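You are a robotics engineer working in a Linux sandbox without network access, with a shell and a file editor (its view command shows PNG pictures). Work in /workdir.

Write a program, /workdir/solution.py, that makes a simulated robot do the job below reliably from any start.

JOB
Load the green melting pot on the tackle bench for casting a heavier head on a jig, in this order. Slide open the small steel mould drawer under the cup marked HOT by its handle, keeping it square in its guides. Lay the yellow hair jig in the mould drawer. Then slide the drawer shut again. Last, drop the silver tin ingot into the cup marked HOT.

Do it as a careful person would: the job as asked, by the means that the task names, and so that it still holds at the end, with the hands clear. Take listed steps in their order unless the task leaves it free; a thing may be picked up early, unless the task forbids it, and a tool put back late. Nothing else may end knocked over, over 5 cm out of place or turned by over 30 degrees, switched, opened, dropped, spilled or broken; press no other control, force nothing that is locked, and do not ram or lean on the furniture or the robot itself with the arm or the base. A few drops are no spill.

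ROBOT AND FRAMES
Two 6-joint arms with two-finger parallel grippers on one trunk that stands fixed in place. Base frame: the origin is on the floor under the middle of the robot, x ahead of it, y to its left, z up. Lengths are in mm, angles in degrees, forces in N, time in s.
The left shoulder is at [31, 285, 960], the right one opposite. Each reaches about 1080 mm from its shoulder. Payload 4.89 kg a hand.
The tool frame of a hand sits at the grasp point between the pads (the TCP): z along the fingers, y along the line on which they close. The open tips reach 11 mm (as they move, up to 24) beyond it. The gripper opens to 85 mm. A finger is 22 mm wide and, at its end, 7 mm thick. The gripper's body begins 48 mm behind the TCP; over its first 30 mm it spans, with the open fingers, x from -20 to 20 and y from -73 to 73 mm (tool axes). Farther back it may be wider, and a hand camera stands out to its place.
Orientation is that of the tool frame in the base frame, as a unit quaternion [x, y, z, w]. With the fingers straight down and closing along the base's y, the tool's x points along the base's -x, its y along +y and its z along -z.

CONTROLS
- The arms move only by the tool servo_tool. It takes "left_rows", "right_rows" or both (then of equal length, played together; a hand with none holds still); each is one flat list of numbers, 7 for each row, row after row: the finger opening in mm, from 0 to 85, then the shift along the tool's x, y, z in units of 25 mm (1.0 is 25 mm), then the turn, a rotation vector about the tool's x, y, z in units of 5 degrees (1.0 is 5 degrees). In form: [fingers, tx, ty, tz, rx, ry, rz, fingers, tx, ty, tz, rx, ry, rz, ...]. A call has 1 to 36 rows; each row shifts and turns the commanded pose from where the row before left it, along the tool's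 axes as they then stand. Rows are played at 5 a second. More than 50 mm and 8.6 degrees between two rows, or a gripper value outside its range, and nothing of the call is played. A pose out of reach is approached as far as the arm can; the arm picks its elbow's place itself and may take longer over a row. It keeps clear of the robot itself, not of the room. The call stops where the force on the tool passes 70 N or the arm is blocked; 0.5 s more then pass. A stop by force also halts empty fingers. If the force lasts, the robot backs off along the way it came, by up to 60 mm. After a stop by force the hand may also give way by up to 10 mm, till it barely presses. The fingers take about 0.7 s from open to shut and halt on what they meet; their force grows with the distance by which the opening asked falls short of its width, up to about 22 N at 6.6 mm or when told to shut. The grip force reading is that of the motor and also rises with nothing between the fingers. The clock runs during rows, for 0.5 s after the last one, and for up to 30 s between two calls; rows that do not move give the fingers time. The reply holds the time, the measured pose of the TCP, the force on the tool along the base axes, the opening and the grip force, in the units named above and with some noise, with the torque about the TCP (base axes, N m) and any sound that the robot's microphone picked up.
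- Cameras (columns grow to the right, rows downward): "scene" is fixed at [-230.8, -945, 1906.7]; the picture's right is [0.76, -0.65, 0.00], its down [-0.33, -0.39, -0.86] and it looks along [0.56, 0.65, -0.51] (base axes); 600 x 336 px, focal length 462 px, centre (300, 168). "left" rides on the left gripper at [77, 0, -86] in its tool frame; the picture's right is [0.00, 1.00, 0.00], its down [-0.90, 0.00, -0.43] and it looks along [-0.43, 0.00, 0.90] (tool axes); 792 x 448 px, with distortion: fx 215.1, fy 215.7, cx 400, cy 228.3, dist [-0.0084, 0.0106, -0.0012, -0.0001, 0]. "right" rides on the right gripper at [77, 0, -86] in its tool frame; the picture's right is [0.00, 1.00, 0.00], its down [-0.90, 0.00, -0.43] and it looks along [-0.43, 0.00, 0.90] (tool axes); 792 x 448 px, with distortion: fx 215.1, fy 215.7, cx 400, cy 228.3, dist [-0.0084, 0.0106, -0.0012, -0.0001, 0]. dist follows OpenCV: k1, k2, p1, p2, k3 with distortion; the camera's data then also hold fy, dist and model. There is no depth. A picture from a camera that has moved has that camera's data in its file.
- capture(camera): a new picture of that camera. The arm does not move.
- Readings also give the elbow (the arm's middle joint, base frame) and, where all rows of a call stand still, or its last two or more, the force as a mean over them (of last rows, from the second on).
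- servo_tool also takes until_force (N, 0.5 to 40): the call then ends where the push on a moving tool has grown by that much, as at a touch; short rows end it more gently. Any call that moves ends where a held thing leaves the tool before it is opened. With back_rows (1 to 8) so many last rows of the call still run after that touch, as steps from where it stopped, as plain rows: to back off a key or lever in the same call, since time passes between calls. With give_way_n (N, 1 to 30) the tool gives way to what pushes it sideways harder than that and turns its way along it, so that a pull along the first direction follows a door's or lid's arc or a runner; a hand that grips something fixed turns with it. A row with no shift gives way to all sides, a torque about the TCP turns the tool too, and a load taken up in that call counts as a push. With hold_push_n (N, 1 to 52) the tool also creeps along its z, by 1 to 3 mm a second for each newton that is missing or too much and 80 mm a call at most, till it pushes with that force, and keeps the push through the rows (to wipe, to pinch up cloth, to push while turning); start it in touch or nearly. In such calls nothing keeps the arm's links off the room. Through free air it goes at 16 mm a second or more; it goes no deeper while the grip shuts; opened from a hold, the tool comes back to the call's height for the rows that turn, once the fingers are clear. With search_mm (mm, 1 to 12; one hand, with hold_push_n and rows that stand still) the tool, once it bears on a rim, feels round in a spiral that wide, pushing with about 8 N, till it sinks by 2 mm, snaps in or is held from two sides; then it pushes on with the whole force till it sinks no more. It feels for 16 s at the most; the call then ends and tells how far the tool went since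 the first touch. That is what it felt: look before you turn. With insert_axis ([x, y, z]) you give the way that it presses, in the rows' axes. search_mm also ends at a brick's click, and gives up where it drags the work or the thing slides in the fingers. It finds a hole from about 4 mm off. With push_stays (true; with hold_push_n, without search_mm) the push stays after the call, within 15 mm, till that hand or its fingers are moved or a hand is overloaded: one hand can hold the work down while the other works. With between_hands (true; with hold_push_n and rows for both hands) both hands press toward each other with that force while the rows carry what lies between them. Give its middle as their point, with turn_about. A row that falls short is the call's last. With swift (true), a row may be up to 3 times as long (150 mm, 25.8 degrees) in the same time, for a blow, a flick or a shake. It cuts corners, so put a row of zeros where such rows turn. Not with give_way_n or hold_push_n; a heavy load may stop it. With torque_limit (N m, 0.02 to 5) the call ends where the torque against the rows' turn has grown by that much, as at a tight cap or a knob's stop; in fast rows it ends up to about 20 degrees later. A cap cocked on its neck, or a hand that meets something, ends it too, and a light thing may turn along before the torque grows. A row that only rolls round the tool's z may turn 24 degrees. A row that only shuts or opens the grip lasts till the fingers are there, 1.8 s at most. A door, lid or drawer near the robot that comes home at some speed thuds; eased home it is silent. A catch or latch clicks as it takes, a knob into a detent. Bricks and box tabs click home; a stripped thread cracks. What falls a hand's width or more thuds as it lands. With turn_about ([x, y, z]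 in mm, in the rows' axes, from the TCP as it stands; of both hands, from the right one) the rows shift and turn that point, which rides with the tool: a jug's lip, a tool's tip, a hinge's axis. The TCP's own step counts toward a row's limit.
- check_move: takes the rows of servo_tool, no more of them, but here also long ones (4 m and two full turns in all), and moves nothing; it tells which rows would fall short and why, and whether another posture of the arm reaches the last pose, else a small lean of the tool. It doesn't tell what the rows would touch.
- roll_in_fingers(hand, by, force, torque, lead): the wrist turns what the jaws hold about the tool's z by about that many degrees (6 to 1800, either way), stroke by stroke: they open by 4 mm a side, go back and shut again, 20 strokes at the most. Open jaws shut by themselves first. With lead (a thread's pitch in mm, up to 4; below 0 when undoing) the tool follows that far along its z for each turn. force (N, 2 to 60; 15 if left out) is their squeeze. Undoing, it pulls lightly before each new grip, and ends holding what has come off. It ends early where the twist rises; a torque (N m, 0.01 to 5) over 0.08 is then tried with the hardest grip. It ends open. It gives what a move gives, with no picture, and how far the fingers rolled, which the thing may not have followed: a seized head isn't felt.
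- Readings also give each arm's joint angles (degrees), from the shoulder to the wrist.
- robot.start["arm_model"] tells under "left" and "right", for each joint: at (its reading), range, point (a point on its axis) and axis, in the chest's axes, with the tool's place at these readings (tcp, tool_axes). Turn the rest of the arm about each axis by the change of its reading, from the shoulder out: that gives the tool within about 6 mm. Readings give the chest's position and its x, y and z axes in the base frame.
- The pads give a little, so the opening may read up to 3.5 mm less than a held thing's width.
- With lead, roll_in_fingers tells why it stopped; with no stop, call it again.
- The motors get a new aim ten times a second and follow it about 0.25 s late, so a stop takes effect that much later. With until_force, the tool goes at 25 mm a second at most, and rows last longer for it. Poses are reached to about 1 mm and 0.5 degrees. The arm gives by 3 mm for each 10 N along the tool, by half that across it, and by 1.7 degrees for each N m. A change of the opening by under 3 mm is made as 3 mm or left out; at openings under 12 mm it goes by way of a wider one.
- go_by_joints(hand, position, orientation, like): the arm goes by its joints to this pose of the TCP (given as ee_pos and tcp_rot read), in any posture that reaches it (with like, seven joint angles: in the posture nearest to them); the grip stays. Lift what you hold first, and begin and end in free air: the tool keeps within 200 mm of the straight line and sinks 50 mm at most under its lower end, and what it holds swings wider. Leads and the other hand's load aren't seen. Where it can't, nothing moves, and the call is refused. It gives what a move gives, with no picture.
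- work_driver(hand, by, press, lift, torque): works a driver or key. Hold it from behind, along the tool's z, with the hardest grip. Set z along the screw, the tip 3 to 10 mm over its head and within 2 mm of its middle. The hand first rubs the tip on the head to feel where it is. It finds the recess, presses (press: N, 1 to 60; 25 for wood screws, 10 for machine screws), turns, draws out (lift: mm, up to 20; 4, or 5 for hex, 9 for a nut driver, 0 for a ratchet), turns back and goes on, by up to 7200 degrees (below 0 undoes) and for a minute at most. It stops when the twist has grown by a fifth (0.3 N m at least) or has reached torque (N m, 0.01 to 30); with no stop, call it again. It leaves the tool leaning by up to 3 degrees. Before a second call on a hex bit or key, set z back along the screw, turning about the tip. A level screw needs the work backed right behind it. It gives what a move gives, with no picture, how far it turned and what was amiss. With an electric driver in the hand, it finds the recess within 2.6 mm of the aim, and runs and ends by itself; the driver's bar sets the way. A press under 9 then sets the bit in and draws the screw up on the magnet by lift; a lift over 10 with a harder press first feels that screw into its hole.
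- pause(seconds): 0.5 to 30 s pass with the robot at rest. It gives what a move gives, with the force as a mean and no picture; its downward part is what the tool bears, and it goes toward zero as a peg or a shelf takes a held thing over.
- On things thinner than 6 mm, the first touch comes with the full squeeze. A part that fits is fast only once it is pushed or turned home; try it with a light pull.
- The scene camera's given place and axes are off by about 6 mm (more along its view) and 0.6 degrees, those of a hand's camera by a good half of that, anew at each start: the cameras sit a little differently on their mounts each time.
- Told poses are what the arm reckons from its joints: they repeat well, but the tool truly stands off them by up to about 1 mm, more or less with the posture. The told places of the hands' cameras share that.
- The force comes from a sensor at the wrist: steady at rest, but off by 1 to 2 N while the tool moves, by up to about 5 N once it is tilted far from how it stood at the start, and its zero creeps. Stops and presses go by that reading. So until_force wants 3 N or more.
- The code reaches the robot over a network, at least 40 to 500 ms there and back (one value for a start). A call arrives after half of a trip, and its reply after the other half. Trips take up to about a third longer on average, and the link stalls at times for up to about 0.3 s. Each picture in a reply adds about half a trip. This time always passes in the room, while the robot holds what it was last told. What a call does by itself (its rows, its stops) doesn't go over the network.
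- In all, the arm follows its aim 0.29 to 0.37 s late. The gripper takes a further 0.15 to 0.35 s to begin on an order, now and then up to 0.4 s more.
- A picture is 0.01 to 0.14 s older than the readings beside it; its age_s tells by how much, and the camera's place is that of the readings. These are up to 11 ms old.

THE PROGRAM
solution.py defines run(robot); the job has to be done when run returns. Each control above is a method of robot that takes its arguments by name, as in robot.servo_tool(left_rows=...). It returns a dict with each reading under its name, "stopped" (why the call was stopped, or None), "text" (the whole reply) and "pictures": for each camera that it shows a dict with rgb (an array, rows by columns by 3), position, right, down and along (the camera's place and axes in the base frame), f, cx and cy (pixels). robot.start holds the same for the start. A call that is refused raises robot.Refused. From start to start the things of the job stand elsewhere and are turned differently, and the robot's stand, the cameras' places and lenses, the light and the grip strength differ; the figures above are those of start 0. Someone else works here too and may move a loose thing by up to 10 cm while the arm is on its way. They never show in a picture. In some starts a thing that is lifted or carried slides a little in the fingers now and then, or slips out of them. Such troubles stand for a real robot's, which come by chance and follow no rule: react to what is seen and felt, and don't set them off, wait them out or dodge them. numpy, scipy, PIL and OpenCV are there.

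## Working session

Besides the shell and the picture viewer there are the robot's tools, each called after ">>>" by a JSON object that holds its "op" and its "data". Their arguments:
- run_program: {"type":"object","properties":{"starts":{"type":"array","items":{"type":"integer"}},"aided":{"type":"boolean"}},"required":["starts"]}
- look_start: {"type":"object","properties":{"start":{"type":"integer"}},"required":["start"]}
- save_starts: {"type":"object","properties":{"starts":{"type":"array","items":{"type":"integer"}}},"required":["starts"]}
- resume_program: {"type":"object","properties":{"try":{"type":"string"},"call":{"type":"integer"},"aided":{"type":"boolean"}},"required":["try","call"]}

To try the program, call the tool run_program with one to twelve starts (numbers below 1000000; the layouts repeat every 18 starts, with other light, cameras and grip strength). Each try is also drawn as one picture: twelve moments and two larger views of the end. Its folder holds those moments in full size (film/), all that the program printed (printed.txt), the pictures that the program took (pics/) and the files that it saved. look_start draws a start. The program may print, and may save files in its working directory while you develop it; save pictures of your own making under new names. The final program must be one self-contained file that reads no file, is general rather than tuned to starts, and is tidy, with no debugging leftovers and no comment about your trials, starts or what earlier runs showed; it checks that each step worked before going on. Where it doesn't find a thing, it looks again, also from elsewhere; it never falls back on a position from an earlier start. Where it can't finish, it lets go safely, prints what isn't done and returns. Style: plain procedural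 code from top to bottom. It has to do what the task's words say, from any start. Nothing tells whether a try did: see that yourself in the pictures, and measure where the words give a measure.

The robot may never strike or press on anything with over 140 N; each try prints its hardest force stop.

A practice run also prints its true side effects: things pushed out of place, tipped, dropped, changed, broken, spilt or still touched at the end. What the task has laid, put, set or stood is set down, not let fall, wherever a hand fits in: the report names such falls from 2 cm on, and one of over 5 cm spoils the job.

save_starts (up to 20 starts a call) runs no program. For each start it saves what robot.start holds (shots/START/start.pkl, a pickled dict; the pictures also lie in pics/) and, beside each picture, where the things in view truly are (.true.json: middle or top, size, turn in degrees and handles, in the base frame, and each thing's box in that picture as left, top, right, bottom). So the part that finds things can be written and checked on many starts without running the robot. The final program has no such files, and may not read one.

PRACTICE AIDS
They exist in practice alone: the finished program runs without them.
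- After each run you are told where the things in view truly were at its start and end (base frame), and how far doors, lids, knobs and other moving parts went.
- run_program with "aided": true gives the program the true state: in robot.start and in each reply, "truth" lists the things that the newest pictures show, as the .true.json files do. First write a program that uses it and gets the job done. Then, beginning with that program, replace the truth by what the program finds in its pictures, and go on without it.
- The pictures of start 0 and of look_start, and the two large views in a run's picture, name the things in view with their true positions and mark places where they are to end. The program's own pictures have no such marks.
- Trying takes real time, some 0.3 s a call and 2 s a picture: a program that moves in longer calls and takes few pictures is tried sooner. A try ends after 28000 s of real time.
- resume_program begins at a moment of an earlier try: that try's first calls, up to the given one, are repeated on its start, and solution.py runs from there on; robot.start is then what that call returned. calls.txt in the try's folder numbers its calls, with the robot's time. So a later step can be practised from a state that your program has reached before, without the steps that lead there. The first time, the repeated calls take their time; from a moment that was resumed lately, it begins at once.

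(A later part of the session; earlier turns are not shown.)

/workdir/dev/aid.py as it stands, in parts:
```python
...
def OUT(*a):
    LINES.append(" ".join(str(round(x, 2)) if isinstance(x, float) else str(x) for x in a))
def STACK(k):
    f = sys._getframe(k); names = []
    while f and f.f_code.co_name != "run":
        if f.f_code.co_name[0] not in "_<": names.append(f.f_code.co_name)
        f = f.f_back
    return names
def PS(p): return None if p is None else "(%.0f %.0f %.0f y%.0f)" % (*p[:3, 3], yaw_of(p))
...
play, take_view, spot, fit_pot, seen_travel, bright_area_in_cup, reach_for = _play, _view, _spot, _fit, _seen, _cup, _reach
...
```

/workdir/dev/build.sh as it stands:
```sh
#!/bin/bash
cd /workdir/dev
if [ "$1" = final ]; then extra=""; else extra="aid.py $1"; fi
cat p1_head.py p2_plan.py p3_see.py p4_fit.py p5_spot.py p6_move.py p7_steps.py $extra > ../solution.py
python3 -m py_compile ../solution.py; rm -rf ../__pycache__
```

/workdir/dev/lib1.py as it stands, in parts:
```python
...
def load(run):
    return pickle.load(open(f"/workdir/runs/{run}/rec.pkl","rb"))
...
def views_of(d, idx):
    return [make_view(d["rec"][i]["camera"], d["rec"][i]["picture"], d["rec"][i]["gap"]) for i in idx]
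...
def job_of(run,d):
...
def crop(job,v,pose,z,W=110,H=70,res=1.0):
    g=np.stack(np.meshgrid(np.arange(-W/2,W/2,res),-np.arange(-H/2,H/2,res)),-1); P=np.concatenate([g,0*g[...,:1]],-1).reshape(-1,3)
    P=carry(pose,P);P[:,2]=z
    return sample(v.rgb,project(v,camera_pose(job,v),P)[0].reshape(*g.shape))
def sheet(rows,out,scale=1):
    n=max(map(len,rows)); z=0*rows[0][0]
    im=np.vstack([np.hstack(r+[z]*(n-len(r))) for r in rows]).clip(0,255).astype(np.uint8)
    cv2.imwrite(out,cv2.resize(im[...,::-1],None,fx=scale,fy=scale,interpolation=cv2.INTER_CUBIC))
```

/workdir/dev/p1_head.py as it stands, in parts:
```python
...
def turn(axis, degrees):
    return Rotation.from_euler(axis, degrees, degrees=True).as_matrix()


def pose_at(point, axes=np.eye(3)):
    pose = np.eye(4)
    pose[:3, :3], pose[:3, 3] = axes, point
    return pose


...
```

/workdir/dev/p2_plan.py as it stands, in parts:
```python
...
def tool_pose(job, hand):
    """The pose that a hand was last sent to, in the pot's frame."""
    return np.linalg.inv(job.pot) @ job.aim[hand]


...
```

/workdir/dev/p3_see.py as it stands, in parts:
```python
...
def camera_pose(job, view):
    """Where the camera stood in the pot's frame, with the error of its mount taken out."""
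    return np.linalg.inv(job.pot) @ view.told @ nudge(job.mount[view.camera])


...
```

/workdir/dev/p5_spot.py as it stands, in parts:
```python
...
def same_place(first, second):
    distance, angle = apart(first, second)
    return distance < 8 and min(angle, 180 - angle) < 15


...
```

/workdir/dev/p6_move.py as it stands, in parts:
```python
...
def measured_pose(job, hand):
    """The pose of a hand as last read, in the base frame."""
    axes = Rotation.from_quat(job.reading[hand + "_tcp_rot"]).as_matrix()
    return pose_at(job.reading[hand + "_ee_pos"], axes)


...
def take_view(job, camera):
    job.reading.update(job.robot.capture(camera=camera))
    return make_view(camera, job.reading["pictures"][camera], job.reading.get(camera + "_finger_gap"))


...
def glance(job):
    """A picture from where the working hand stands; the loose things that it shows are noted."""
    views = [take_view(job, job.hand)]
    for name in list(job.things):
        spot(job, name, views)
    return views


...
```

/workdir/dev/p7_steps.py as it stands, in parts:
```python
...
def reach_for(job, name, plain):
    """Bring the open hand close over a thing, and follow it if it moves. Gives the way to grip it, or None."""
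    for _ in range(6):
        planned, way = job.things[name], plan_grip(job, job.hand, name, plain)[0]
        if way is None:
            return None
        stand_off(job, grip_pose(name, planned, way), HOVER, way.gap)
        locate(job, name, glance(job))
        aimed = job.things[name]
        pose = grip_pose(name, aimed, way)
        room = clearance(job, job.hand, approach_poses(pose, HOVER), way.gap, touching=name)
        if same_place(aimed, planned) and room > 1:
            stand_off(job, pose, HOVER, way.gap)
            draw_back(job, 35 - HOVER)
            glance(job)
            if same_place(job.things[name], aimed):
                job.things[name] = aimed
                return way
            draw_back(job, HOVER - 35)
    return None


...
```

>>> {"op": "run_program", "data": {"starts": [16,37,50], "aided": true}}

```text
start 16: the program ran to its end; ended at 218 s after 103 calls; force stops 0; side effects: none; picture: runs/012_start16/film.png
truly, at the start (base frame, mm): sinker mould slide middle [823.0, 50.0, 886.0], slid to 0.0 (shut 0.0, open 109.0); hair jig middle [692.0, -63.0, 867.0], turned -36.0 degrees; sinker mould slide inside top [853.0, 50.0, 875.0], turned -90.0 degrees; tin ingot middle [745.0, 116.0, 868.0], turned -168.0 degrees; melting pot middle [866.0, 5.0, 943.0], turned 90.0 degrees; pour lever middle [791.0, 124.0, 1056.0], turned to -0.0 degrees (shut 0.0, open 22.0)
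truly, at the end (base frame, mm): sinker mould slide middle [823.0, 50.0, 886.0], slid to 0.0 (shut 0.0, open 109.0); sinker mould slide inside top [853.0, 50.0, 875.0], turned -90.0 degrees; melting pot middle [866.0, 5.0, 943.0], turned 90.0 degrees
truly, parts that move: sinker mould slide slides from 0 (shut) to 109 (open) mm: 0 at the start, 0 to 108.8 on the way, 0 at the end; pour lever turns from 0 (shut) to 22 (open) degrees: -0 at the start, -0 to -0 on the way, -0 at the end; melting pot dial turns from 0 (shut) to 200 (open) degrees: 0 at the start, 0 to 0 on the way, 0 at the end; curing box door turns from 0 (shut) to 110 (open) degrees: 0 at the start, 0 to 0 on the way, 0 at the end; curing start button slides from 0 (shut) to 4 (open) mm: -0 at the start, -0 to -0 on the way, -0 at the end; midges drawer slides from 0 (shut) to 93 (open) mm: 0 at the start, 0 to 0 on the way, 0 at the end; leeches drawer slides from 0 (shut) to 93 (open) mm: 0 at the start, 0 to 0 on the way, 0 at the end; pike plugs drawer slides from 0 (shut) to 296 (open) mm: 0 at the start, 0 to 0 on the way, 0 at the end
The ingot slipped out of the fingers.
Done: the jig lies in the shut drawer and the ingot in the cup.

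start 37: the program ran to its end; ended at 277 s after 104 calls; force stops 0; side effects: none; picture: runs/012_start37/film.png
truly, at the start (base frame, mm): sinker mould slide middle [758.0, 51.0, 886.0], slid to 0.0 (shut 0.0, open 109.0); hair jig middle [646.0, -175.0, 867.0], turned 22.0 degrees; tin ingot middle [698.0, 138.0, 868.0], turned -156.0 degrees; melting pot middle [821.0, 50.0, 943.0], turned 135.0 degrees; canning jar middle [601.0, 438.0, 1361.0], turned -50.0 degrees; corn meal box middle [653.0, 390.0, 1105.0], turned -40.0 degrees; rolled oats box middle [540.0, 497.0, 1115.0], turned -57.0 degrees; pour lever middle [684.0, 82.0, 1056.0], turned to -0.0 degrees (shut 0.0, open 22.0); corn meal box middle [730.0, 471.0, 1105.0], turned -59.0 degrees; rolled oats box middle [623.0, 577.0, 1115.0], turned -32.0 degrees; saltine crackers box middle [432.0, 605.0, 1120.0], turned -38.0 degrees; leeches drawer middle [863.0, 344.0, 1361.0], slid to 0.0 (shut 0.0, open 93.0); canning jar middle [396.0, 640.0, 1361.0], turned -50.0 degrees
truly, at the end (base frame, mm): sinker mould slide middle [758.0, 51.0, 886.0], slid to 0.0 (shut 0.0, open 109.0); tin ingot middle [795.0, 81.0, 974.0], turned -161.0 degrees; melting pot middle [821.0, 50.0, 943.0], turned 135.0 degrees; canning jar middle [466.0, 575.0, 1361.0], turned -44.0 degrees; canning jar middle [396.0, 640.0, 1361.0], turned -50.0 degrees; canning jar middle [535.0, 507.0, 1361.0], turned -39.0 degrees; saltine crackers box middle [432.0, 605.0, 1120.0], turned -38.0 degrees; canning jar middle [330.0, 706.0, 1361.0], turned -48.0 degrees; rolled oats box middle [540.0, 497.0, 1115.0], turned -57.0 degrees; canning jar middle [601.0, 438.0, 1361.0], turned -50.0 degrees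; fish batter box middle [327.0, 712.0, 1100.0], turned -57.0 degrees; saltine crackers box middle [518.0, 689.0, 1120.0], turned -32.0 degrees; rolled oats box middle [623.0, 577.0, 1115.0], turned -32.0 degrees; corn meal box middle [653.0, 390.0, 1105.0], turned -40.0 degrees; fish batter box middle [407.0, 792.0, 1100.0], turned -47.0 degrees; pancake mix box middle [223.0, 819.0, 1115.0], turned -41.0 degrees
truly, parts that move: sinker mould slide slides from 0 (shut) to 109 (open) mm: 0 at the start, 0 to 108.8 on the way, 0 at the end; pour lever turns from 0 (shut) to 22 (open) degrees: -0 at the start, -0 to -0 on the way, -0 at the end; leeches drawer slides from 0 (shut) to 93 (open) mm: 0 at the start, 0 to 0 on the way, 0 at the end; melting pot dial turns from 0 (shut) to 200 (open) degrees: -0 at the start, -0 to -0 on the way, -0 at the end; curing box door turns from 0 (shut) to 110 (open) degrees: 0 at the start, 0 to 0 on the way, 0 at the end; pike plugs drawer slides from 0 (shut) to 296 (open) mm: 0 at the start, 0 to 0 on the way, 0 at the end; midges drawer slides from 0 (shut) to 93 (open) mm: 0 at the start, 0 to 0 on the way, 0 at the end; curing start button slides from 0 (shut) to 4 (open) mm: -0 at the start, -0 to -0 on the way, -0 at the end
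Done: the jig lies in the shut drawer and the ingot in the cup.

start 50: the program ran to its end; ended at 201 s after 99 calls; force stops 0; side effects: none; picture: runs/012_start50/film.png
truly, at the start (base frame, mm): sinker mould slide middle [673.0, 100.0, 886.0], slid to 0.0 (shut 0.0, open 109.0); hair jig middle [559.0, 47.0, 867.0], turned 2.0 degrees; tin ingot middle [493.0, -30.0, 868.0], turned -13.0 degrees; melting pot middle [716.0, 55.0, 943.0], turned 90.0 degrees; pour lever middle [641.0, 174.0, 1056.0], turned to -0.0 degrees (shut 0.0, open 22.0)
truly, at the end (base frame, mm): sinker mould slide middle [673.0, 100.0, 886.0], slid to 0.0 (shut 0.0, open 109.0); tin ingot middle [719.0, 94.0, 974.0], turned 11.0 degrees; melting pot middle [716.0, 55.0, 943.0], turned 90.0 degrees; pot of red paint middle [403.0, -410.0, 885.0], turned -90.0 degrees
truly, parts that move: sinker mould slide slides from 0 (shut) to 109 (open) mm: 0 at the start, 0 to 108.8 on the way, 0 at the end; pour lever turns from 0 (shut) to 22 (open) degrees: -0 at the start, -0 to -0 on the way, -0 at the end; melting pot dial turns from 0 (shut) to 200 (open) degrees: -0 at the start, -0 to -0 on the way, -0 at the end; curing box door turns from 0 (shut) to 110 (open) degrees: 0 at the start, 0 to 0 on the way, 0 at the end; midges drawer slides from 0 (shut) to 93 (open) mm: 0 at the start, 0 to 0 on the way, 0 at the end; leeches drawer slides from 0 (shut) to 93 (open) mm: 0 at the start, 0 to 0 on the way, 0 at the end; pike plugs drawer slides from 0 (shut) to 296 (open) mm: 0 at the start, 0 to 0 on the way, 0 at the end; curing start button slides from 0 (shut) to 4 (open) mm: -0 at the start, -0 to -0 on the way, -0 at the end
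Done: the jig lies in the shut drawer and the ingot in the cup.
```

```bash
cd /workdir; python3 dev/summ.py '012_*'; grep -h "^spot" runs/012_start37/log.txt | cut -c1-190
```

```text
012_start16 L16 l t218 F5 q0.78 q0.76 [i* 30,-8,0,0,34,52.0] T107.5/108.5 [j 0,0,0,0,18,36.0] T-0.9/1.0 [i 0,0,0,0,34,52.0] SLIP cup0 cup0 search MOVED-i [i 0,0,0,0,34,52.0] cup1432 T0.0/0.0 cpu15 | Done:
012_start37 L1 r t277 F15 q0.7 q0.76 T106.6/107.0 [j 0,0,0,0,18,36.0] T-1.6/-1.0 q0.75 [i* -55,22,-10,0,34,56.0] q0.76 [i 0,0,0,180,34,52.0] cup1488 T0.0/-1.0 cpu20 | Done:
012_start50 L14 l t201 F7 q0.74 q0.76 [j* 10,0,0,0,18,36.0] T108.9/109.5 [j 0,0,0,0,18,36.0] search MOVED-j [j 0,5,0,0,18,36.0] T0.0/1.5 [i 0,0,0,180,34,52.0] cup1700 T0.0/0.0 cpu14 | Done:
spot jig [2, 3, 4] (-172 -82 7 y-25) true (-170 -80 7 y-23) tilt 0 [(1.0, '(-172 -82 7 y-25)'), (1.0, '(-171 -82 7 y-25)')]
spot ingot [2, 3, 4] (87 104 8 y159) true (88 105 8 y159) tilt 0 [(0.95, '(87 104 8 y159)'), (0.86, '(81 105 8 y166)'), (0.7, '(82 100 8 y-21)'), (0.65, '(82 111 8 y6)')]
spot jig [5] (-170 -83 7 y-23) true (-170 -80 7 y-23) tilt 0 [(1.0, '(-170 -83 7 y-23)')]
spot ingot [5] - true (88 105 8 y159) tilt 0 []
spot jig [6] (-171 -83 7 y-23) true (-170 -80 7 y-23) tilt 0 [(1.0, '(-171 -83 7 y-23)')]
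spot ingot [6] - true (88 105 8 y159) tilt 0 [(0.68, '(65 107 8 y21)'), (0.66, '(65 106 8 y-174)'), (0.58, '(60 93 8 y51)')]
spot jig [7] (-171 -83 7 y-23) true (-170 -80 7 y-23) tilt 0 [(1.0, '(-171 -83 7 y-23)')]
spot ingot [7] - true (88 105 8 y159) tilt 0 [(0.58, '(-120 -247 8 y106)')]
spot ingot [8] (81 102 8 y164) true (88 105 8 y159) tilt 0 [(0.74, '(81 102 8 y164)'), (0.64, '(76 109 8 y11)')]
spot jig [8] (-19 -12 22 y-30) true (-18 -8 22 y-30) tilt 0 [(1.0, '(-19 -12 22 y-30)')]
spot ingot [9] - true (88 105 8 y159) tilt 0 []
spot ingot [13] (87 105 8 y160) true (88 104 10 y159) tilt 0 [(0.9, '(87 105 8 y160)'), (0.8, '(83 106 8 y166)'), (0.66, '(154 76 8 y-93)'), (0.64, '(81 104 8 y169)')]
spot ingot [14] (89 105 8 y160) true (88 104 10 y159) tilt 0 [(0.87, '(89 105 8 y-20)'), (0.73, '(82 106 8 y163)'), (0.61, '(88 99 8 y-16)'), (0.58, '(152 77 8 y78)')]
spot ingot [15] (-68 -131 8 y157) true (-68 -131 10 y156) tilt 0 [(1.0, '(-73 -127 8 y155)'), (1.0, '(-68 -131 8 y-23)'), (0.64, '(-95 -343 8 y89)'), (0.57, '(-93 -336 8 y84)')]
spot ingot [19] (-69 -131 8 y155) true (-68 -131 10 y156) tilt 0 [(1.0, '(-69 -131 8 y155)'), (0.98, '(-73 -130 8 y155)')]
spot ingot [20] (-68 -132 8 y155) true (-68 -131 10 y156) tilt 0 [(1.0, '(-68 -132 8 y155)'), (0.93, '(-73 -130 8 y155)')]
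```

```bash
cd /workdir/dev; python3 - <<'E'
s=open('p6_move.py').read()
s=s.replace('''    """A picture from where the working hand stands; the loose things that it shows are noted."""
    views = [take_view(job, job.hand)]
    for name in list(job.things):
        spot(job, name, views)
''','''    """A picture from where the working hand stands; loose things that it shows elsewhere are noted there."""
    views = [take_view(job, job.hand)]
    for name, known in job.things.items():
        if spot(job, name, views) and same_place(job.things[name], known):
            job.things[name] = known
''')
open('p6_move.py','w').write(s)
s=open('p7_steps.py').read()
s=s.replace('''            if same_place(job.things[name], aimed):
                job.things[name] = aimed
                return way
''','''            if job.things[name] is aimed:
                return way
''')
open('p7_steps.py','w').write(s)
E
cat > exp_drop.py <<'E'


TRIES = 40
LEFT = {"jig": 5, "ingot": 7}
RNG = np.random.default_rng(int(time.time()))
l_play = play
def _dropplay(job, hand, poses, gap, **options):
    st = STACK(1)
    if job.load and "go_to" in st and len(poses) > 6 and LEFT[job.load.name] > 0 and "move_aside" not in st:
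        LEFT[job.load.name] -= 1
        k = int(RNG.integers(1, min(len(poses) - 2, 33)))
        rows = []
        for i, pose in enumerate(poses[:k + 3]):
            step = np.linalg.inv(tool_pose(job, hand)) @ pose
            rows += [gap if i < k else 60, *step[:3, 3] / 25, *Rotation.from_matrix(step[:3, :3]).as_rotvec(degrees=True) / 5]
            job.aim[hand] = job.pot @ pose
        job.reading.update(job.robot.servo_tool(**{hand + "_rows": [float(n) for n in rows]}))
        job.aim[hand] = measured_pose(job, hand)
        job.reading["stopped"] = "the held thing left the tool"
        OUT("DROP left the tool", job.load.name, PS(tool_pose(job, hand)))
        return False
    return l_play(job, hand, poses, gap, **options)
play = _dropplay
E
./build.sh exp_drop.py
```

```text
(no output)
```

>>> {"op": "run_program", "data": {"starts": [38,39,40,41,44,47], "aided": true}}

```text
start 38: the program ran to its end; ended at 217 s after 109 calls; force stops 0; side effects: none; picture: runs/013_start38/film.png
truly, at the start (base frame, mm): sinker mould slide middle [623.0, 100.0, 886.0], slid to 0.0 (shut 0.0, open 109.0); hair jig middle [402.0, 64.0, 867.0], turned 72.0 degrees; tin ingot middle [396.0, 250.0, 868.0], turned 130.0 degrees; melting pot middle [666.0, 55.0, 943.0], turned 90.0 degrees; pour lever middle [591.0, 174.0, 1056.0], turned to -0.0 degrees (shut 0.0, open 22.0); corn meal box middle [788.0, 414.0, 1105.0], turned -85.0 degrees; canning jar middle [785.0, 485.0, 1361.0], turned -95.0 degrees; curing box door middle [587.0, -218.0, 955.0], turned to 0.0 degrees (shut 0.0, open 110.0); rolled oats box middle [783.0, 569.0, 1115.0], turned -102.0 degrees; wooden lure blank middle [398.0, -200.0, 871.0], turned -90.0 degrees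; melting pot dial middle [573.0, -20.0, 900.0], turned to 0.0 degrees (shut 0.0, open 200.0)
truly, at the end (base frame, mm): sinker mould slide middle [623.0, 100.0, 886.0], slid to 0.0 (shut 0.0, open 109.0); melting pot middle [666.0, 55.0, 943.0], turned 90.0 degrees; pot of red paint middle [398.0, -350.0, 885.0], turned -90.0 degrees
truly, parts that move: sinker mould slide slides from 0 (shut) to 109 (open) mm: 0 at the start, 0 to 108.8 on the way, 0 at the end; pour lever turns from 0 (shut) to 22 (open) degrees: -0 at the start, -0 to -0 on the way, -0 at the end; curing box door turns from 0 (shut) to 110 (open) degrees: 0 at the start, 0 to 0 on the way, 0 at the end; melting pot dial turns from 0 (shut) to 200 (open) degrees: 0 at the start, 0 to 0 on the way, 0 at the end; midges drawer slides from 0 (shut) to 93 (open) mm: 0 at the start, 0 to 0 on the way, 0 at the end; curing start button slides from 0 (shut) to 4 (open) mm: -0 at the start, -0 to -0 on the way, -0 at the end; leeches drawer slides from 0 (shut) to 93 (open) mm: 0 at the start, 0 to 0 on the way, 0 at the end; pike plugs drawer slides from 0 (shut) to 296 (open) mm: 0 at the start, 0 to 0 on the way, 0 at the end
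The jig slipped out of the fingers.
The jig slipped out of the fingers.
The jig slipped out of the fingers.
The ingot slipped out of the fingers.
Done: the jig lies in the shut drawer and the ingot in the cup.

start 39: the program ran to its end; ended at 170 s after 83 calls; force stops 0; side effects: none; picture: runs/013_start39/film.png
truly, at the start (base frame, mm): sinker mould slide middle [823.0, 50.0, 886.0], slid to 0.0 (shut 0.0, open 109.0); hair jig middle [615.0, 206.0, 867.0], turned 39.0 degrees; tin ingot middle [661.0, -53.0, 868.0], turned -149.0 degrees; melting pot middle [866.0, 5.0, 943.0], turned 90.0 degrees; pour lever middle [791.0, 124.0, 1056.0], turned to -0.0 degrees (shut 0.0, open 22.0)
truly, at the end (base frame, mm): sinker mould slide middle [823.0, 50.0, 886.0], slid to 0.0 (shut 0.0, open 109.0); tin ingot middle [661.0, -53.0, 868.0], turned -149.0 degrees; melting pot middle [866.0, 5.0, 943.0], turned 90.0 degrees
truly, parts that move: sinker mould slide slides from 0 (shut) to 109 (open) mm: 0 at the start, 0 to 108.8 on the way, 0 at the end; pour lever turns from 0 (shut) to 22 (open) degrees: -0 at the start, -0 to -0 on the way, -0 at the end; melting pot dial turns from 0 (shut) to 200 (open) degrees: 0 at the start, 0 to 0 on the way, 0 at the end; curing box door turns from 0 (shut) to 110 (open) degrees: 0 at the start, 0 to 0 on the way, 0 at the end; midges drawer slides from 0 (shut) to 93 (open) mm: 0 at the start, 0 to 0 on the way, 0 at the end; leeches drawer slides from 0 (shut) to 93 (open) mm: 0 at the start, 0 to 0 on the way, 0 at the end; pike plugs drawer slides from 0 (shut) to 296 (open) mm: 0 at the start, 0 to 0 on the way, 0 at the end; curing start button slides from 0 (shut) to 4 (open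) mm: -0 at the start, -0 to -0 on the way, -0 at the end
The jig slipped out of the fingers.
The jig slipped out of the fingers.
The jig slipped out of the fingers.
Stopped, as the jig lies where no hand can grip it. Not done: lay the jig in the drawer; shut the drawer; drop the ingot into the cup; check that the drawer is still shut; draw the hand back.

start 40: the program ran to its end; ended at 581 s after 285 calls; force stops 0; side effects: ingot on the floor; picture: runs/013_start40/film.png
truly, at the start (base frame, mm): sinker mould slide middle [573.0, 0.0, 886.0], slid to 0.0 (shut 0.0, open 109.0); hair jig middle [473.0, -122.0, 867.0], turned -104.0 degrees; tin ingot middle [311.0, 143.0, 868.0], turned -7.0 degrees; melting pot middle [616.0, -45.0, 943.0], turned 90.0 degrees; pour lever middle [541.0, 74.0, 1056.0], turned to -0.0 degrees (shut 0.0, open 22.0); curing box door middle [537.0, -318.0, 955.0], turned to 0.0 degrees (shut 0.0, open 110.0)
truly, at the end (base frame, mm): sinker mould slide middle [573.0, 0.0, 886.0], slid to 0.0 (shut 0.0, open 109.0); hair jig middle [583.0, -2.0, 884.0], turned 30.0 degrees; tin ingot middle [523.0, 227.0, 17.0], turned 152.0 degrees; melting pot middle [616.0, -45.0, 943.0], turned 90.0 degrees; pot of red paint middle [318.0, -510.0, 885.0], turned -90.0 degrees; wooden lure blank middle [318.0, -360.0, 871.0], turned -90.0 degrees; curing box door middle [537.0, -318.0, 955.0], turned to 0.0 degrees (shut 0.0, open 110.0); canning jar middle [735.0, 385.0, 1361.0], turned -95.0 degrees; canning jar middle [736.0, 480.0, 1361.0], turned -84.0 degrees; curing start button middle [532.0, -445.0, 910.0], slid to -0.0 (shut 0.0, open 4.0)
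truly, parts that move: sinker mould slide slides from 0 (shut) to 109 (open) mm: 0 at the start, 0 to 108.8 on the way, 0 at the end; pour lever turns from 0 (shut) to 22 (open) degrees: -0 at the start, -0 to -0 on the way, -0 at the end; curing box door turns from 0 (shut) to 110 (open) degrees: 0 at the start, 0 to 0 on the way, 0 at the end; melting pot dial turns from 0 (shut) to 200 (open) degrees: -0 at the start, -0 to -0 on the way, -0 at the end; curing start button slides from 0 (shut) to 4 (open) mm: -0 at the start, -0 to -0 on the way, -0 at the end; midges drawer slides from 0 (shut) to 93 (open) mm: 0 at the start, 0 to 0 on the way, 0 at the end; leeches drawer slides from 0 (shut) to 93 (open) mm: 0 at the start, 0 to 0 on the way, 0 at the end; pike plugs drawer slides from 0 (shut) to 296 (open) mm: 0 at the start, 0 to 0 on the way, 0 at the end
The jig slipped out of the fingers.
The jig slipped out of the fingers.
The ingot slipped out of the fingers.
The ingot slipped out of the fingers.
The ingot slipped out of the fingers.
The ingot slipped out of the fingers.
The ingot slipped out of the fingers.
Stopped, as the ingot was not found. Not done: drop the ingot into the cup; check that the drawer is still shut; draw the hand back.

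start 41: the program ran to its end; ended at 101 s after 42 calls; force stops 0; side effects: none; picture: runs/013_start41/film.png
truly, at the start (base frame, mm): sinker mould slide middle [773.0, 100.0, 886.0], slid to 0.0 (shut 0.0, open 109.0); hair jig middle [693.0, -82.0, 867.0], turned 146.0 degrees; tin ingot middle [482.0, -60.0, 868.0], turned 12.0 degrees; melting pot middle [816.0, 55.0, 943.0], turned 90.0 degrees; pour lever middle [741.0, 174.0, 1056.0], turned to -0.0 degrees (shut 0.0, open 22.0)
truly, at the end (base frame, mm): sinker mould slide middle [664.0, 100.0, 886.0], slid to 108.7 (shut 0.0, open 109.0); hair jig middle [615.0, -34.0, 867.0], turned 149.0 degrees; sinker mould slide inside top [695.0, 100.0, 875.0], turned -90.0 degrees; tin ingot middle [482.0, -60.0, 868.0], turned 12.0 degrees; melting pot middle [816.0, 55.0, 943.0], turned 90.0 degrees
truly, parts that move: sinker mould slide slides from 0 (shut) to 109 (open) mm: 0 at the start, 0 to 108.8 on the way, 108.7 at the end; pour lever turns from 0 (shut) to 22 (open) degrees: -0 at the start, -0 to -0 on the way, -0 at the end; melting pot dial turns from 0 (shut) to 200 (open) degrees: -0 at the start, -0 to -0 on the way, -0 at the end; curing box door turns from 0 (shut) to 110 (open) degrees: 0 at the start, 0 to 0 on the way, 0 at the end; midges drawer slides from 0 (shut) to 93 (open) mm: 0 at the start, 0 to 0 on the way, 0 at the end; leeches drawer slides from 0 (shut) to 93 (open) mm: 0 at the start, 0 to 0 on the way, 0 at the end; pike plugs drawer slides from 0 (shut) to 296 (open) mm: 0 at the start, 0 to 0 on the way, 0 at the end; curing start button slides from 0 (shut) to 4 (open) mm: -0 at the start, -0 to -0 on the way, -0 at the end
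Stopped, as there is no way to set the jig down. Not done: lay the jig in the drawer; shut the drawer; drop the ingot into the cup; check that the drawer is still shut; draw the hand back.

start 44: the program ran to its end; ended at 214 s after 103 calls; force stops 0; side effects: none; picture: runs/013_start44/film.png
truly, at the start (base frame, mm): sinker mould slide middle [673.0, 100.0, 886.0], slid to 0.0 (shut 0.0, open 109.0); hair jig middle [410.0, 33.0, 867.0], turned -160.0 degrees; tin ingot middle [546.0, -81.0, 868.0], turned -30.0 degrees; melting pot middle [716.0, 55.0, 943.0], turned 90.0 degrees; pour lever middle [641.0, 174.0, 1056.0], turned to -0.0 degrees (shut 0.0, open 22.0)
truly, at the end (base frame, mm): sinker mould slide middle [673.0, 100.0, 886.0], slid to 0.0 (shut 0.0, open 109.0); tin ingot middle [722.0, 114.0, 983.0], turned 4.0 degrees; melting pot middle [716.0, 55.0, 943.0], turned 90.0 degrees
truly, parts that move: sinker mould slide slides from 0 (shut) to 109 (open) mm: 0 at the start, 0 to 108.8 on the way, 0 at the end; pour lever turns from 0 (shut) to 22 (open) degrees: -0 at the start, -0 to -0 on the way, -0 at the end; melting pot dial turns from 0 (shut) to 200 (open) degrees: -0 at the start, -0 to -0 on the way, -0 at the end; curing box door turns from 0 (shut) to 110 (open) degrees: 0 at the start, 0 to 0 on the way, 0 at the end; midges drawer slides from 0 (shut) to 93 (open) mm: 0 at the start, 0 to 0 on the way, 0 at the end; leeches drawer slides from 0 (shut) to 93 (open) mm: 0 at the start, 0 to 0 on the way, 0 at the end; pike plugs drawer slides from 0 (shut) to 296 (open) mm: 0 at the start, 0 to 0 on the way, 0 at the end; curing start button slides from 0 (shut) to 4 (open) mm: -0 at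 the start, -0 to -0 on the way, -0 at the end
The jig slipped out of the fingers.
The jig slipped out of the fingers.
The jig slipped out of the fingers.
The jig slipped out of the fingers.
The ingot slipped out of the fingers.
Done: the jig lies in the shut drawer and the ingot in the cup.

start 47: the program ran to its end; ended at 495 s after 245 calls; force stops 0; side effects: jig yellow was dropped, not set down; hair jig was let fall 8 cm into its place; picture: runs/013_start47/film.png
truly, at the start (base frame, mm): sinker mould slide middle [723.0, 100.0, 886.0], slid to 0.0 (shut 0.0, open 109.0); hair jig middle [503.0, -170.0, 867.0], turned -86.0 degrees; tin ingot middle [504.0, -17.0, 868.0], turned -54.0 degrees; melting pot middle [766.0, 55.0, 943.0], turned 90.0 degrees; pour lever middle [691.0, 174.0, 1056.0], turned to -0.0 degrees (shut 0.0, open 22.0)
truly, at the end (base frame, mm): sinker mould slide middle [615.0, 100.0, 886.0], slid to 107.3 (shut 0.0, open 109.0); hair jig middle [566.0, 88.0, 886.0], turned 161.0 degrees; sinker mould slide inside top [646.0, 100.0, 875.0], turned -90.0 degrees; tin ingot middle [504.0, -17.0, 868.0], turned -54.0 degrees; melting pot middle [766.0, 55.0, 943.0], turned 90.0 degrees
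truly, parts that move: sinker mould slide slides from 0 (shut) to 109 (open) mm: 0 at the start, 0 to 108.8 on the way, 107.3 at the end; pour lever turns from 0 (shut) to 22 (open) degrees: -0 at the start, -0 to -0 on the way, -0 at the end; melting pot dial turns from 0 (shut) to 200 (open) degrees: -0 at the start, -0 to -0 on the way, -0 at the end; curing box door turns from 0 (shut) to 110 (open) degrees: 0 at the start, 0 to 0 on the way, 0 at the end; midges drawer slides from 0 (shut) to 93 (open) mm: 0 at the start, 0 to 0 on the way, 0 at the end; leeches drawer slides from 0 (shut) to 93 (open) mm: 0 at the start, 0 to 0 on the way, 0 at the end; pike plugs drawer slides from 0 (shut) to 296 (open) mm: 0 at the start, 0 to 0 on the way, 0 at the end; curing start button slides from 0 (shut) to 4 (open) mm: -0 at the start, -0 to -0 on the way, -0 at the end
The jig slipped out of the fingers.
The jig slipped out of the fingers.
Stopped, as the jig was not found. Not done: lay the jig in the drawer; shut the drawer; drop the ingot into the cup; check that the drawer is still shut; draw the hand back.
```

```bash
cd /workdir; for s in 41 39 47; do echo "== $s"; grep -E "^(spot jig|pick|DROP|travel|fit)" runs/013_start$s/log.txt | sed -E 's/\[([0-9]+, )+([0-9]+)\]/[..\2]/' | cut -c1-150 | awk 'NR<=34' | tail -n +3; done
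```

```text
== 41
spot jig [..4] (-9 -181 7 y145) true (-11 -183 7 y146) tilt 0 [(1.0, '(-9 -181 7 y145)'), (0.98, '(-12 -179 7 y145)'), (0.98, '(-11 -177 7 y147)')]
spot jig [6] - true (-11 -183 7 y146) tilt 0 []
travel felt 108.69 seen 108.0
spot jig [7] (-11 -181 7 y147) true (-11 -183 7 y146) tilt 0 [(0.79, '(-11 -181 7 y147)')]
spot jig [8] (-14 -179 7 y144) true (-11 -183 7 y146) tilt 0 [(0.72, '(-14 -179 7 y-36)')]
pick jig True (False, -30, 5, 0, 180, 18, 36.0)
== 39
spot jig [..4] - true (-139 156 7 y39) tilt 0 []
spot jig [..5] - true (-139 156 7 y39) tilt 0 [(0.7, '(-138 154 7 y34)'), (0.61, '(-130 158 7 y-154)')]
spot jig [..6] - true (-139 156 7 y39) tilt 0 [(0.7, '(-138 154 7 y34)'), (0.61, '(-130 158 7 y-154)')]
spot jig [..7] (-138 154 7 y40) true (-139 156 7 y39) tilt 0 [(0.74, '(-138 154 7 y40)'), (0.7, '(-138 154 7 y34)'), (0.61, '(-130 158 7 y-154)')]
spot jig [8] - true (-139 156 7 y39) tilt 0 []
travel felt 107.52 seen 108.0
spot jig [9] (-137 155 7 y38) true (-139 156 7 y39) tilt 0 [(0.74, '(-137 155 7 y38)')]
spot jig [10] (-137 155 7 y37) true (-139 156 7 y39) tilt 0 [(0.74, '(-137 155 7 y37)')]
pick jig True (False, 0, 0, 0, 0, 18, 36.0)
DROP left the tool jig (-98 81 91 y-146)
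spot jig [11] MOVED (-119 102 7 y80) true (-121 101 7 y79) tilt 0 [(1.0, '(-119 102 7 y80)')]
spot jig [12] (-119 102 7 y80) true (-121 101 7 y79) tilt 0 [(1.0, '(-119 102 7 y80)')]
spot jig [13] (-119 102 7 y81) true (-121 101 7 y79) tilt 0 [(1.0, '(-119 102 7 y81)')]
pick jig True (False, 0, 0, 0, 0, 18, 36.0)
DROP left the tool jig (-57 2 142 y-150)
spot jig [14] MOVED (-188 72 7 y145) true (-187 70 7 y145) tilt 0 [(1.0, '(-188 72 7 y145)')]
spot jig [15] (-187 70 7 y145) true (-187 70 7 y145) tilt 0 [(1.0, '(-187 70 7 y145)'), (0.56, '(4 -95 7 y-90)')]
spot jig [16] (-188 71 7 y145) true (-187 70 7 y145) tilt 0 [(1.0, '(-188 71 7 y145)')]
pick jig True (False, 0, 0, 0, 180, 18, 36.0)
DROP left the tool jig (-28 -6 160 y-150)
spot jig [17] - true (-187 70 7 y145) tilt 0 []
spot jig [..18] - true (-187 70 7 y145) tilt 0 [(0.71, '(23 30 22 y30)')]
spot jig [..19] MOVED (20 29 22 y30) true (-187 70 7 y145) tilt 0 [(0.73, '(20 29 22 y30)'), (0.71, '(23 30 22 y30)')]
spot jig [20] - true (131 28 22 y30) tilt 180 []
travel felt -0.74 seen 0.0
== 47
spot jig [..4] (-151 -271 7 y-85) true (-151 -269 6 y-86) tilt 0 [(1.0, '(-151 -271 7 y-85)')]
spot jig [5] - true (-151 -269 6 y-86) tilt 0 []
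travel felt 108.21 seen 108.5
spot jig [6] (-153 -271 7 y-87) true (-151 -269 6 y-86) tilt 0 [(1.0, '(-153 -271 7 y-87)')]
spot jig [7] (-152 -271 7 y-87) true (-151 -269 6 y-86) tilt 0 [(1.0, '(-152 -271 7 y-87)')]
pick jig True (False, 0, 0, 0, 180, 18, 36.0)
DROP left the tool jig (-110 -160 142 y-137)
spot jig [8] - true (-97 -155 25 y51) tilt 90 []
spot jig [..9] - true (-97 -155 25 y51) tilt 90 []
spot jig [..10] - true (-97 -155 25 y51) tilt 90 []
spot jig [..11] - true (-97 -155 25 y51) tilt 90 [(0.75, '(-87 -174 7 y120)')]
spot jig [..12] MOVED (-97 -174 7 y-87) true (-97 -155 25 y51) tilt 90 [(1.0, '(-97 -174 7 y-87)'), (0.75, '(-87 -174 7 y120)')]
spot jig [13] - true (-97 -155 25 y51) tilt 90 []
spot jig [..14] - true (-97 -155 25 y51) tilt 90 []
spot jig [..15] - true (-97 -155 25 y51) tilt 90 []
spot jig [..16] - true (-97 -155 25 y51) tilt 90 [(0.75, '(-87 -174 7 y-58)')]
spot jig [..17] (-97 -175 7 y-85) true (-97 -155 25 y51) tilt 90 [(1.0, '(-97 -175 7 y-85)'), (0.75, '(-87 -174 7 y-58)')]
spot jig [18] - true (-97 -155 25 y51) tilt 90 []
pick jig True (False, 0, 0, 0, 0, 18, 36.0)
spot jig [19] - true (-97 -155 25 y51) tilt 90 []
spot jig [..20] - true (-97 -155 25 y51) tilt 90 []
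spot jig [..21] - true (-97 -155 25 y51) tilt 90 []
spot jig [..22] MOVED (-88 -173 7 y-58) true (-97 -155 25 y51) tilt 90 [(0.88, '(-88 -173 7 y-58)')]
spot jig [23] MOVED (-108 -141 7 y-58) true (-97 -155 25 y51) tilt 90 [(0.99, '(-108 -141 7 y-58)')]
spot jig [24] - true (-97 -155 25 y51) tilt 90 []
spot jig [..25] - true (-97 -155 25 y51) tilt 90 []
spot jig [..26] - true (-97 -155 25 y51) tilt 90 []
spot jig [..27] - true (-97 -155 25 y51) tilt 90 [(0.75, '(-85 -179 7 y-62)')]
spot jig [..28] MOVED (-97 -175 7 y-85) true (-97 -155 25 y51) tilt 90 [(1.0, '(-97 -175 7 y-85)'), (0.75, '(-85 -179 7 y-62)')]
spot jig [29] MOVED (-101 -139 7 y-81) true (-97 -155 25 y51) tilt 90 [(1.0, '(-101 -139 7 y-81)')]
spot jig [30] - true (-97 -155 25 y51) tilt 90 []
spot jig [..31] - true (-97 -155 25 y51) tilt 90 []
```

```bash
cd /workdir; cat > dev/drops.py <<'E'
import sys,glob,re
for d in [d for p in sys.argv[1:] for d in sorted(glob.glob(f"/workdir/runs/{p}"),key=lambda p:int(p.split("start")[1]))]:
    L=open(d+"/log.txt").read().split("\n"); print("==",d.split("/")[-1])
    for i,l in enumerate(L):
        if l.startswith("DROP"):
            name=l.split()[4]; n=0; last=""; end=""
            for m in L[i+1:]:
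                if m.startswith("spot "+name): n+=1; last=m
                if m.startswith("cup") : end+=" "+m
                if m.startswith("pick "+name) or m.startswith("DROP"): end+=" "+m.replace("False","F").replace(" ","")[4:]; break
            print(l[19:],"-> looks",n,re.sub(r"spot \w+ \[[^\]]*\]","",last)[:72],end)
E
python3 dev/drops.py '013_start38' 013_start40 013_start44; python3 - <<'E'
import json,glob
for f in glob.glob('/workdir/shots/16/pics/*.true.json'):
    for t in json.load(open(f))['things']:
        if 'slide' in t['name']: print(t)
    
E
```

```text
== 013_start38
jig (-69 -1 110 y-150) -> looks 3  (-145 -95 7 y-45) true (-144 -93 5 y-45) tilt 0 [(1.0, '(-145 -95 7 y-4  jigTrue(F,0,0,0,0,18,36.0)
jig (-87 -109 111 y137) -> looks 3  (-110 -113 7 y-54) true (-112 -109 7 y-54) tilt 90 [(1.0, '(-110 -113 7  jigTrue(F,0,0,0,0,18,36.0)
jig (-17 -6 86 y150) -> looks 2  MOVED (-13 25 22 y80) true (-112 -109 7 y-54) tilt 90 [(0.75, '(-13 25   leftthetoolingot(113-0213y-180)
ingot (113 -0 213 y-180) -> looks 0   cup 1564
== 013_start40
jig (-48 -56 81 y-153) -> looks 3  (-98 -91 7 y11) true (-100 -91 9 y11) tilt 90 [(1.0, '(-98 -91 7 y11)')  jigTrue(F,20,-5,0,0,18,36.0)
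jig (-32 -9 85 y-150) -> looks 4  (-29 -21 22 y37) true (-31 -22 24 y37) tilt 90 [(1.0, '(-29 -21 22 y37)  jigTrue(F,0,0,0,0,18,36.0)
ingot (-46 -0 219 y173) -> looks 4  (-75 2 8 y-5) true (-76 2 8 y-5) tilt 0 [(1.0, '(-79 2 8 y-5)'), (1.0,   cup 0 cup 0 ingotTrue(F,0,0,0,0,34,52.0)
ingot (45 0 220 y178) -> looks 5  (-133 -63 8 y166) true (-137 -62 8 y171) tilt 180 [(1.0, '(-137 -63 8 y  cup 0 cup 0 ingotTrue(F,0,0,0,180,34,52.0)
ingot (68 -0 220 y178) -> looks 7  (-242 2 8 y-177) true (-242 2 8 y4) tilt 0 [(0.72, '(-242 2 8 y-177)'),  cup 0 cup 0 ingotTrue(F,0,0,0,180,34,52.0)
ingot (67 1 220 y-168) -> looks 4  (-96 -16 8 y79) true (-96 -17 8 y-100) tilt 0 [(1.0, '(-96 -16 8 y79)')  cup 0 cup 0 ingotTrue(F,0,0,0,0,34,52.0)
ingot (21 -0 221 y-126) -> looks 29  - true (19 228 -843 y152) tilt 90 [(0.76, '(-190 -525 8 y143)'), (0.71,  cup 0 cup 0 ingotTrue(F,20,0,0,180,34,52.0)
== 013_start44
jig (-104 -17 138 y-160) -> looks 3  (-167 15 7 y-87) true (-168 18 6 y-87) tilt 90 [(1.0, '(-167 15 7 y-87)  jigTrue(F,0,0,0,0,18,36.0)
jig (-70 -0 161 y91) -> looks 4  (-230 -72 7 y-30) true (-231 -69 4 y-29) tilt 0 [(0.73, '(-230 -72 7 y-  jigTrue(F,0,0,0,0,18,36.0)
jig (-7 -16 86 y150) -> looks 3  (-17 -9 22 y-65) true (-19 -7 21 y-66) tilt 90 [(1.0, '(-17 -9 22 y-65)  jigTrue(F,10,-5,0,0,18,28.0)
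jig (-21 -2 87 y147) -> looks 1  MOVED (-29 -21 22 y-65) true (-33 -19 19 y-64) tilt 180 [(0.87, '(-29 -  leftthetoolingot(1140214y165)
ingot (114 0 214 y165) -> looks 0   cup 1084
{'name': 'sinker mould slide', 'centre': [823.0, 50.0, 886.0], 'handles': [[754.0, 50.0, 896.0]], 'moves': 'slides', 'axis': [-1.0, 0.0, 0.0], 'now': 0.0, 'shut_open': [0.0, 109.0], 'box': [337, 227, 381, 272]}
{'name': 'sinker mould slide inside', 'top': [853.0, 50.0, 875.0], 'size': [106.0, 98.0], 'yaw': -90.0}
{'name': 'sinker mould slide', 'centre': [823.0, 50.0, 886.0], 'handles': [[754.0, 50.0, 896.0]], 'moves': 'slides', 'axis': [-1.0, 0.0, 0.0], 'now': 0.0, 'shut_open': [0.0, 109.0], 'box': [429, 311, 480, 332]}
{'name': 'sinker mould slide inside', 'top': [853.0, 50.0, 875.0], 'size': [106.0, 98.0], 'yaw': -90.0}
{'name': 'sinker mould slide', 'centre': [823.0, 50.0, 886.0], 'handles': [[754.0, 50.0, 896.0]], 'moves': 'slides', 'axis': [-1.0, 0.0, 0.0], 'now': 0.0, 'shut_open': [0.0, 109.0], 'box': [322, 285, 332, 303]}
{'name': 'sinker mould slide inside', 'top': [853.0, 50.0, 875.0], 'size': [106.0, 98.0], 'yaw': -90.0}
```

```bash
cd /workdir/dev; cat > show13.py <<'E'
exec(open('lib1.py').read())
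r="013_start39"; d=load(r); job=job_of(r,d); row=[]
for i in (17,18,19):
    e=d["rec"][i]; job.travel=float(e["travel"]); v=views_of(d,[i])[0]
    print(camera_pose(job,v)[:3,3], e["travel"])
    im=crop(job,v,pose_at((-10,0,0),turn("z",-90)),15,W=160,H=180,res=0.4).clip(0,255).astype(np.uint8).copy()
    for x in (-71,35,39,51): cv2.line(im,(0,int((90-(x+10))/0.4)),(25,int((90-(x+10))/0.4)),(0,255,255),1)
    row.append(im)
sheet([row],"/workdir/dev/h13.png",1.0)
E
python3 show13.py
```

```text
[-89.56 -44.19 243.14] 109.0
[-122.64  -63.1   255.95] 109.0
[-15.59 -53.68 278.26] 109.0
```

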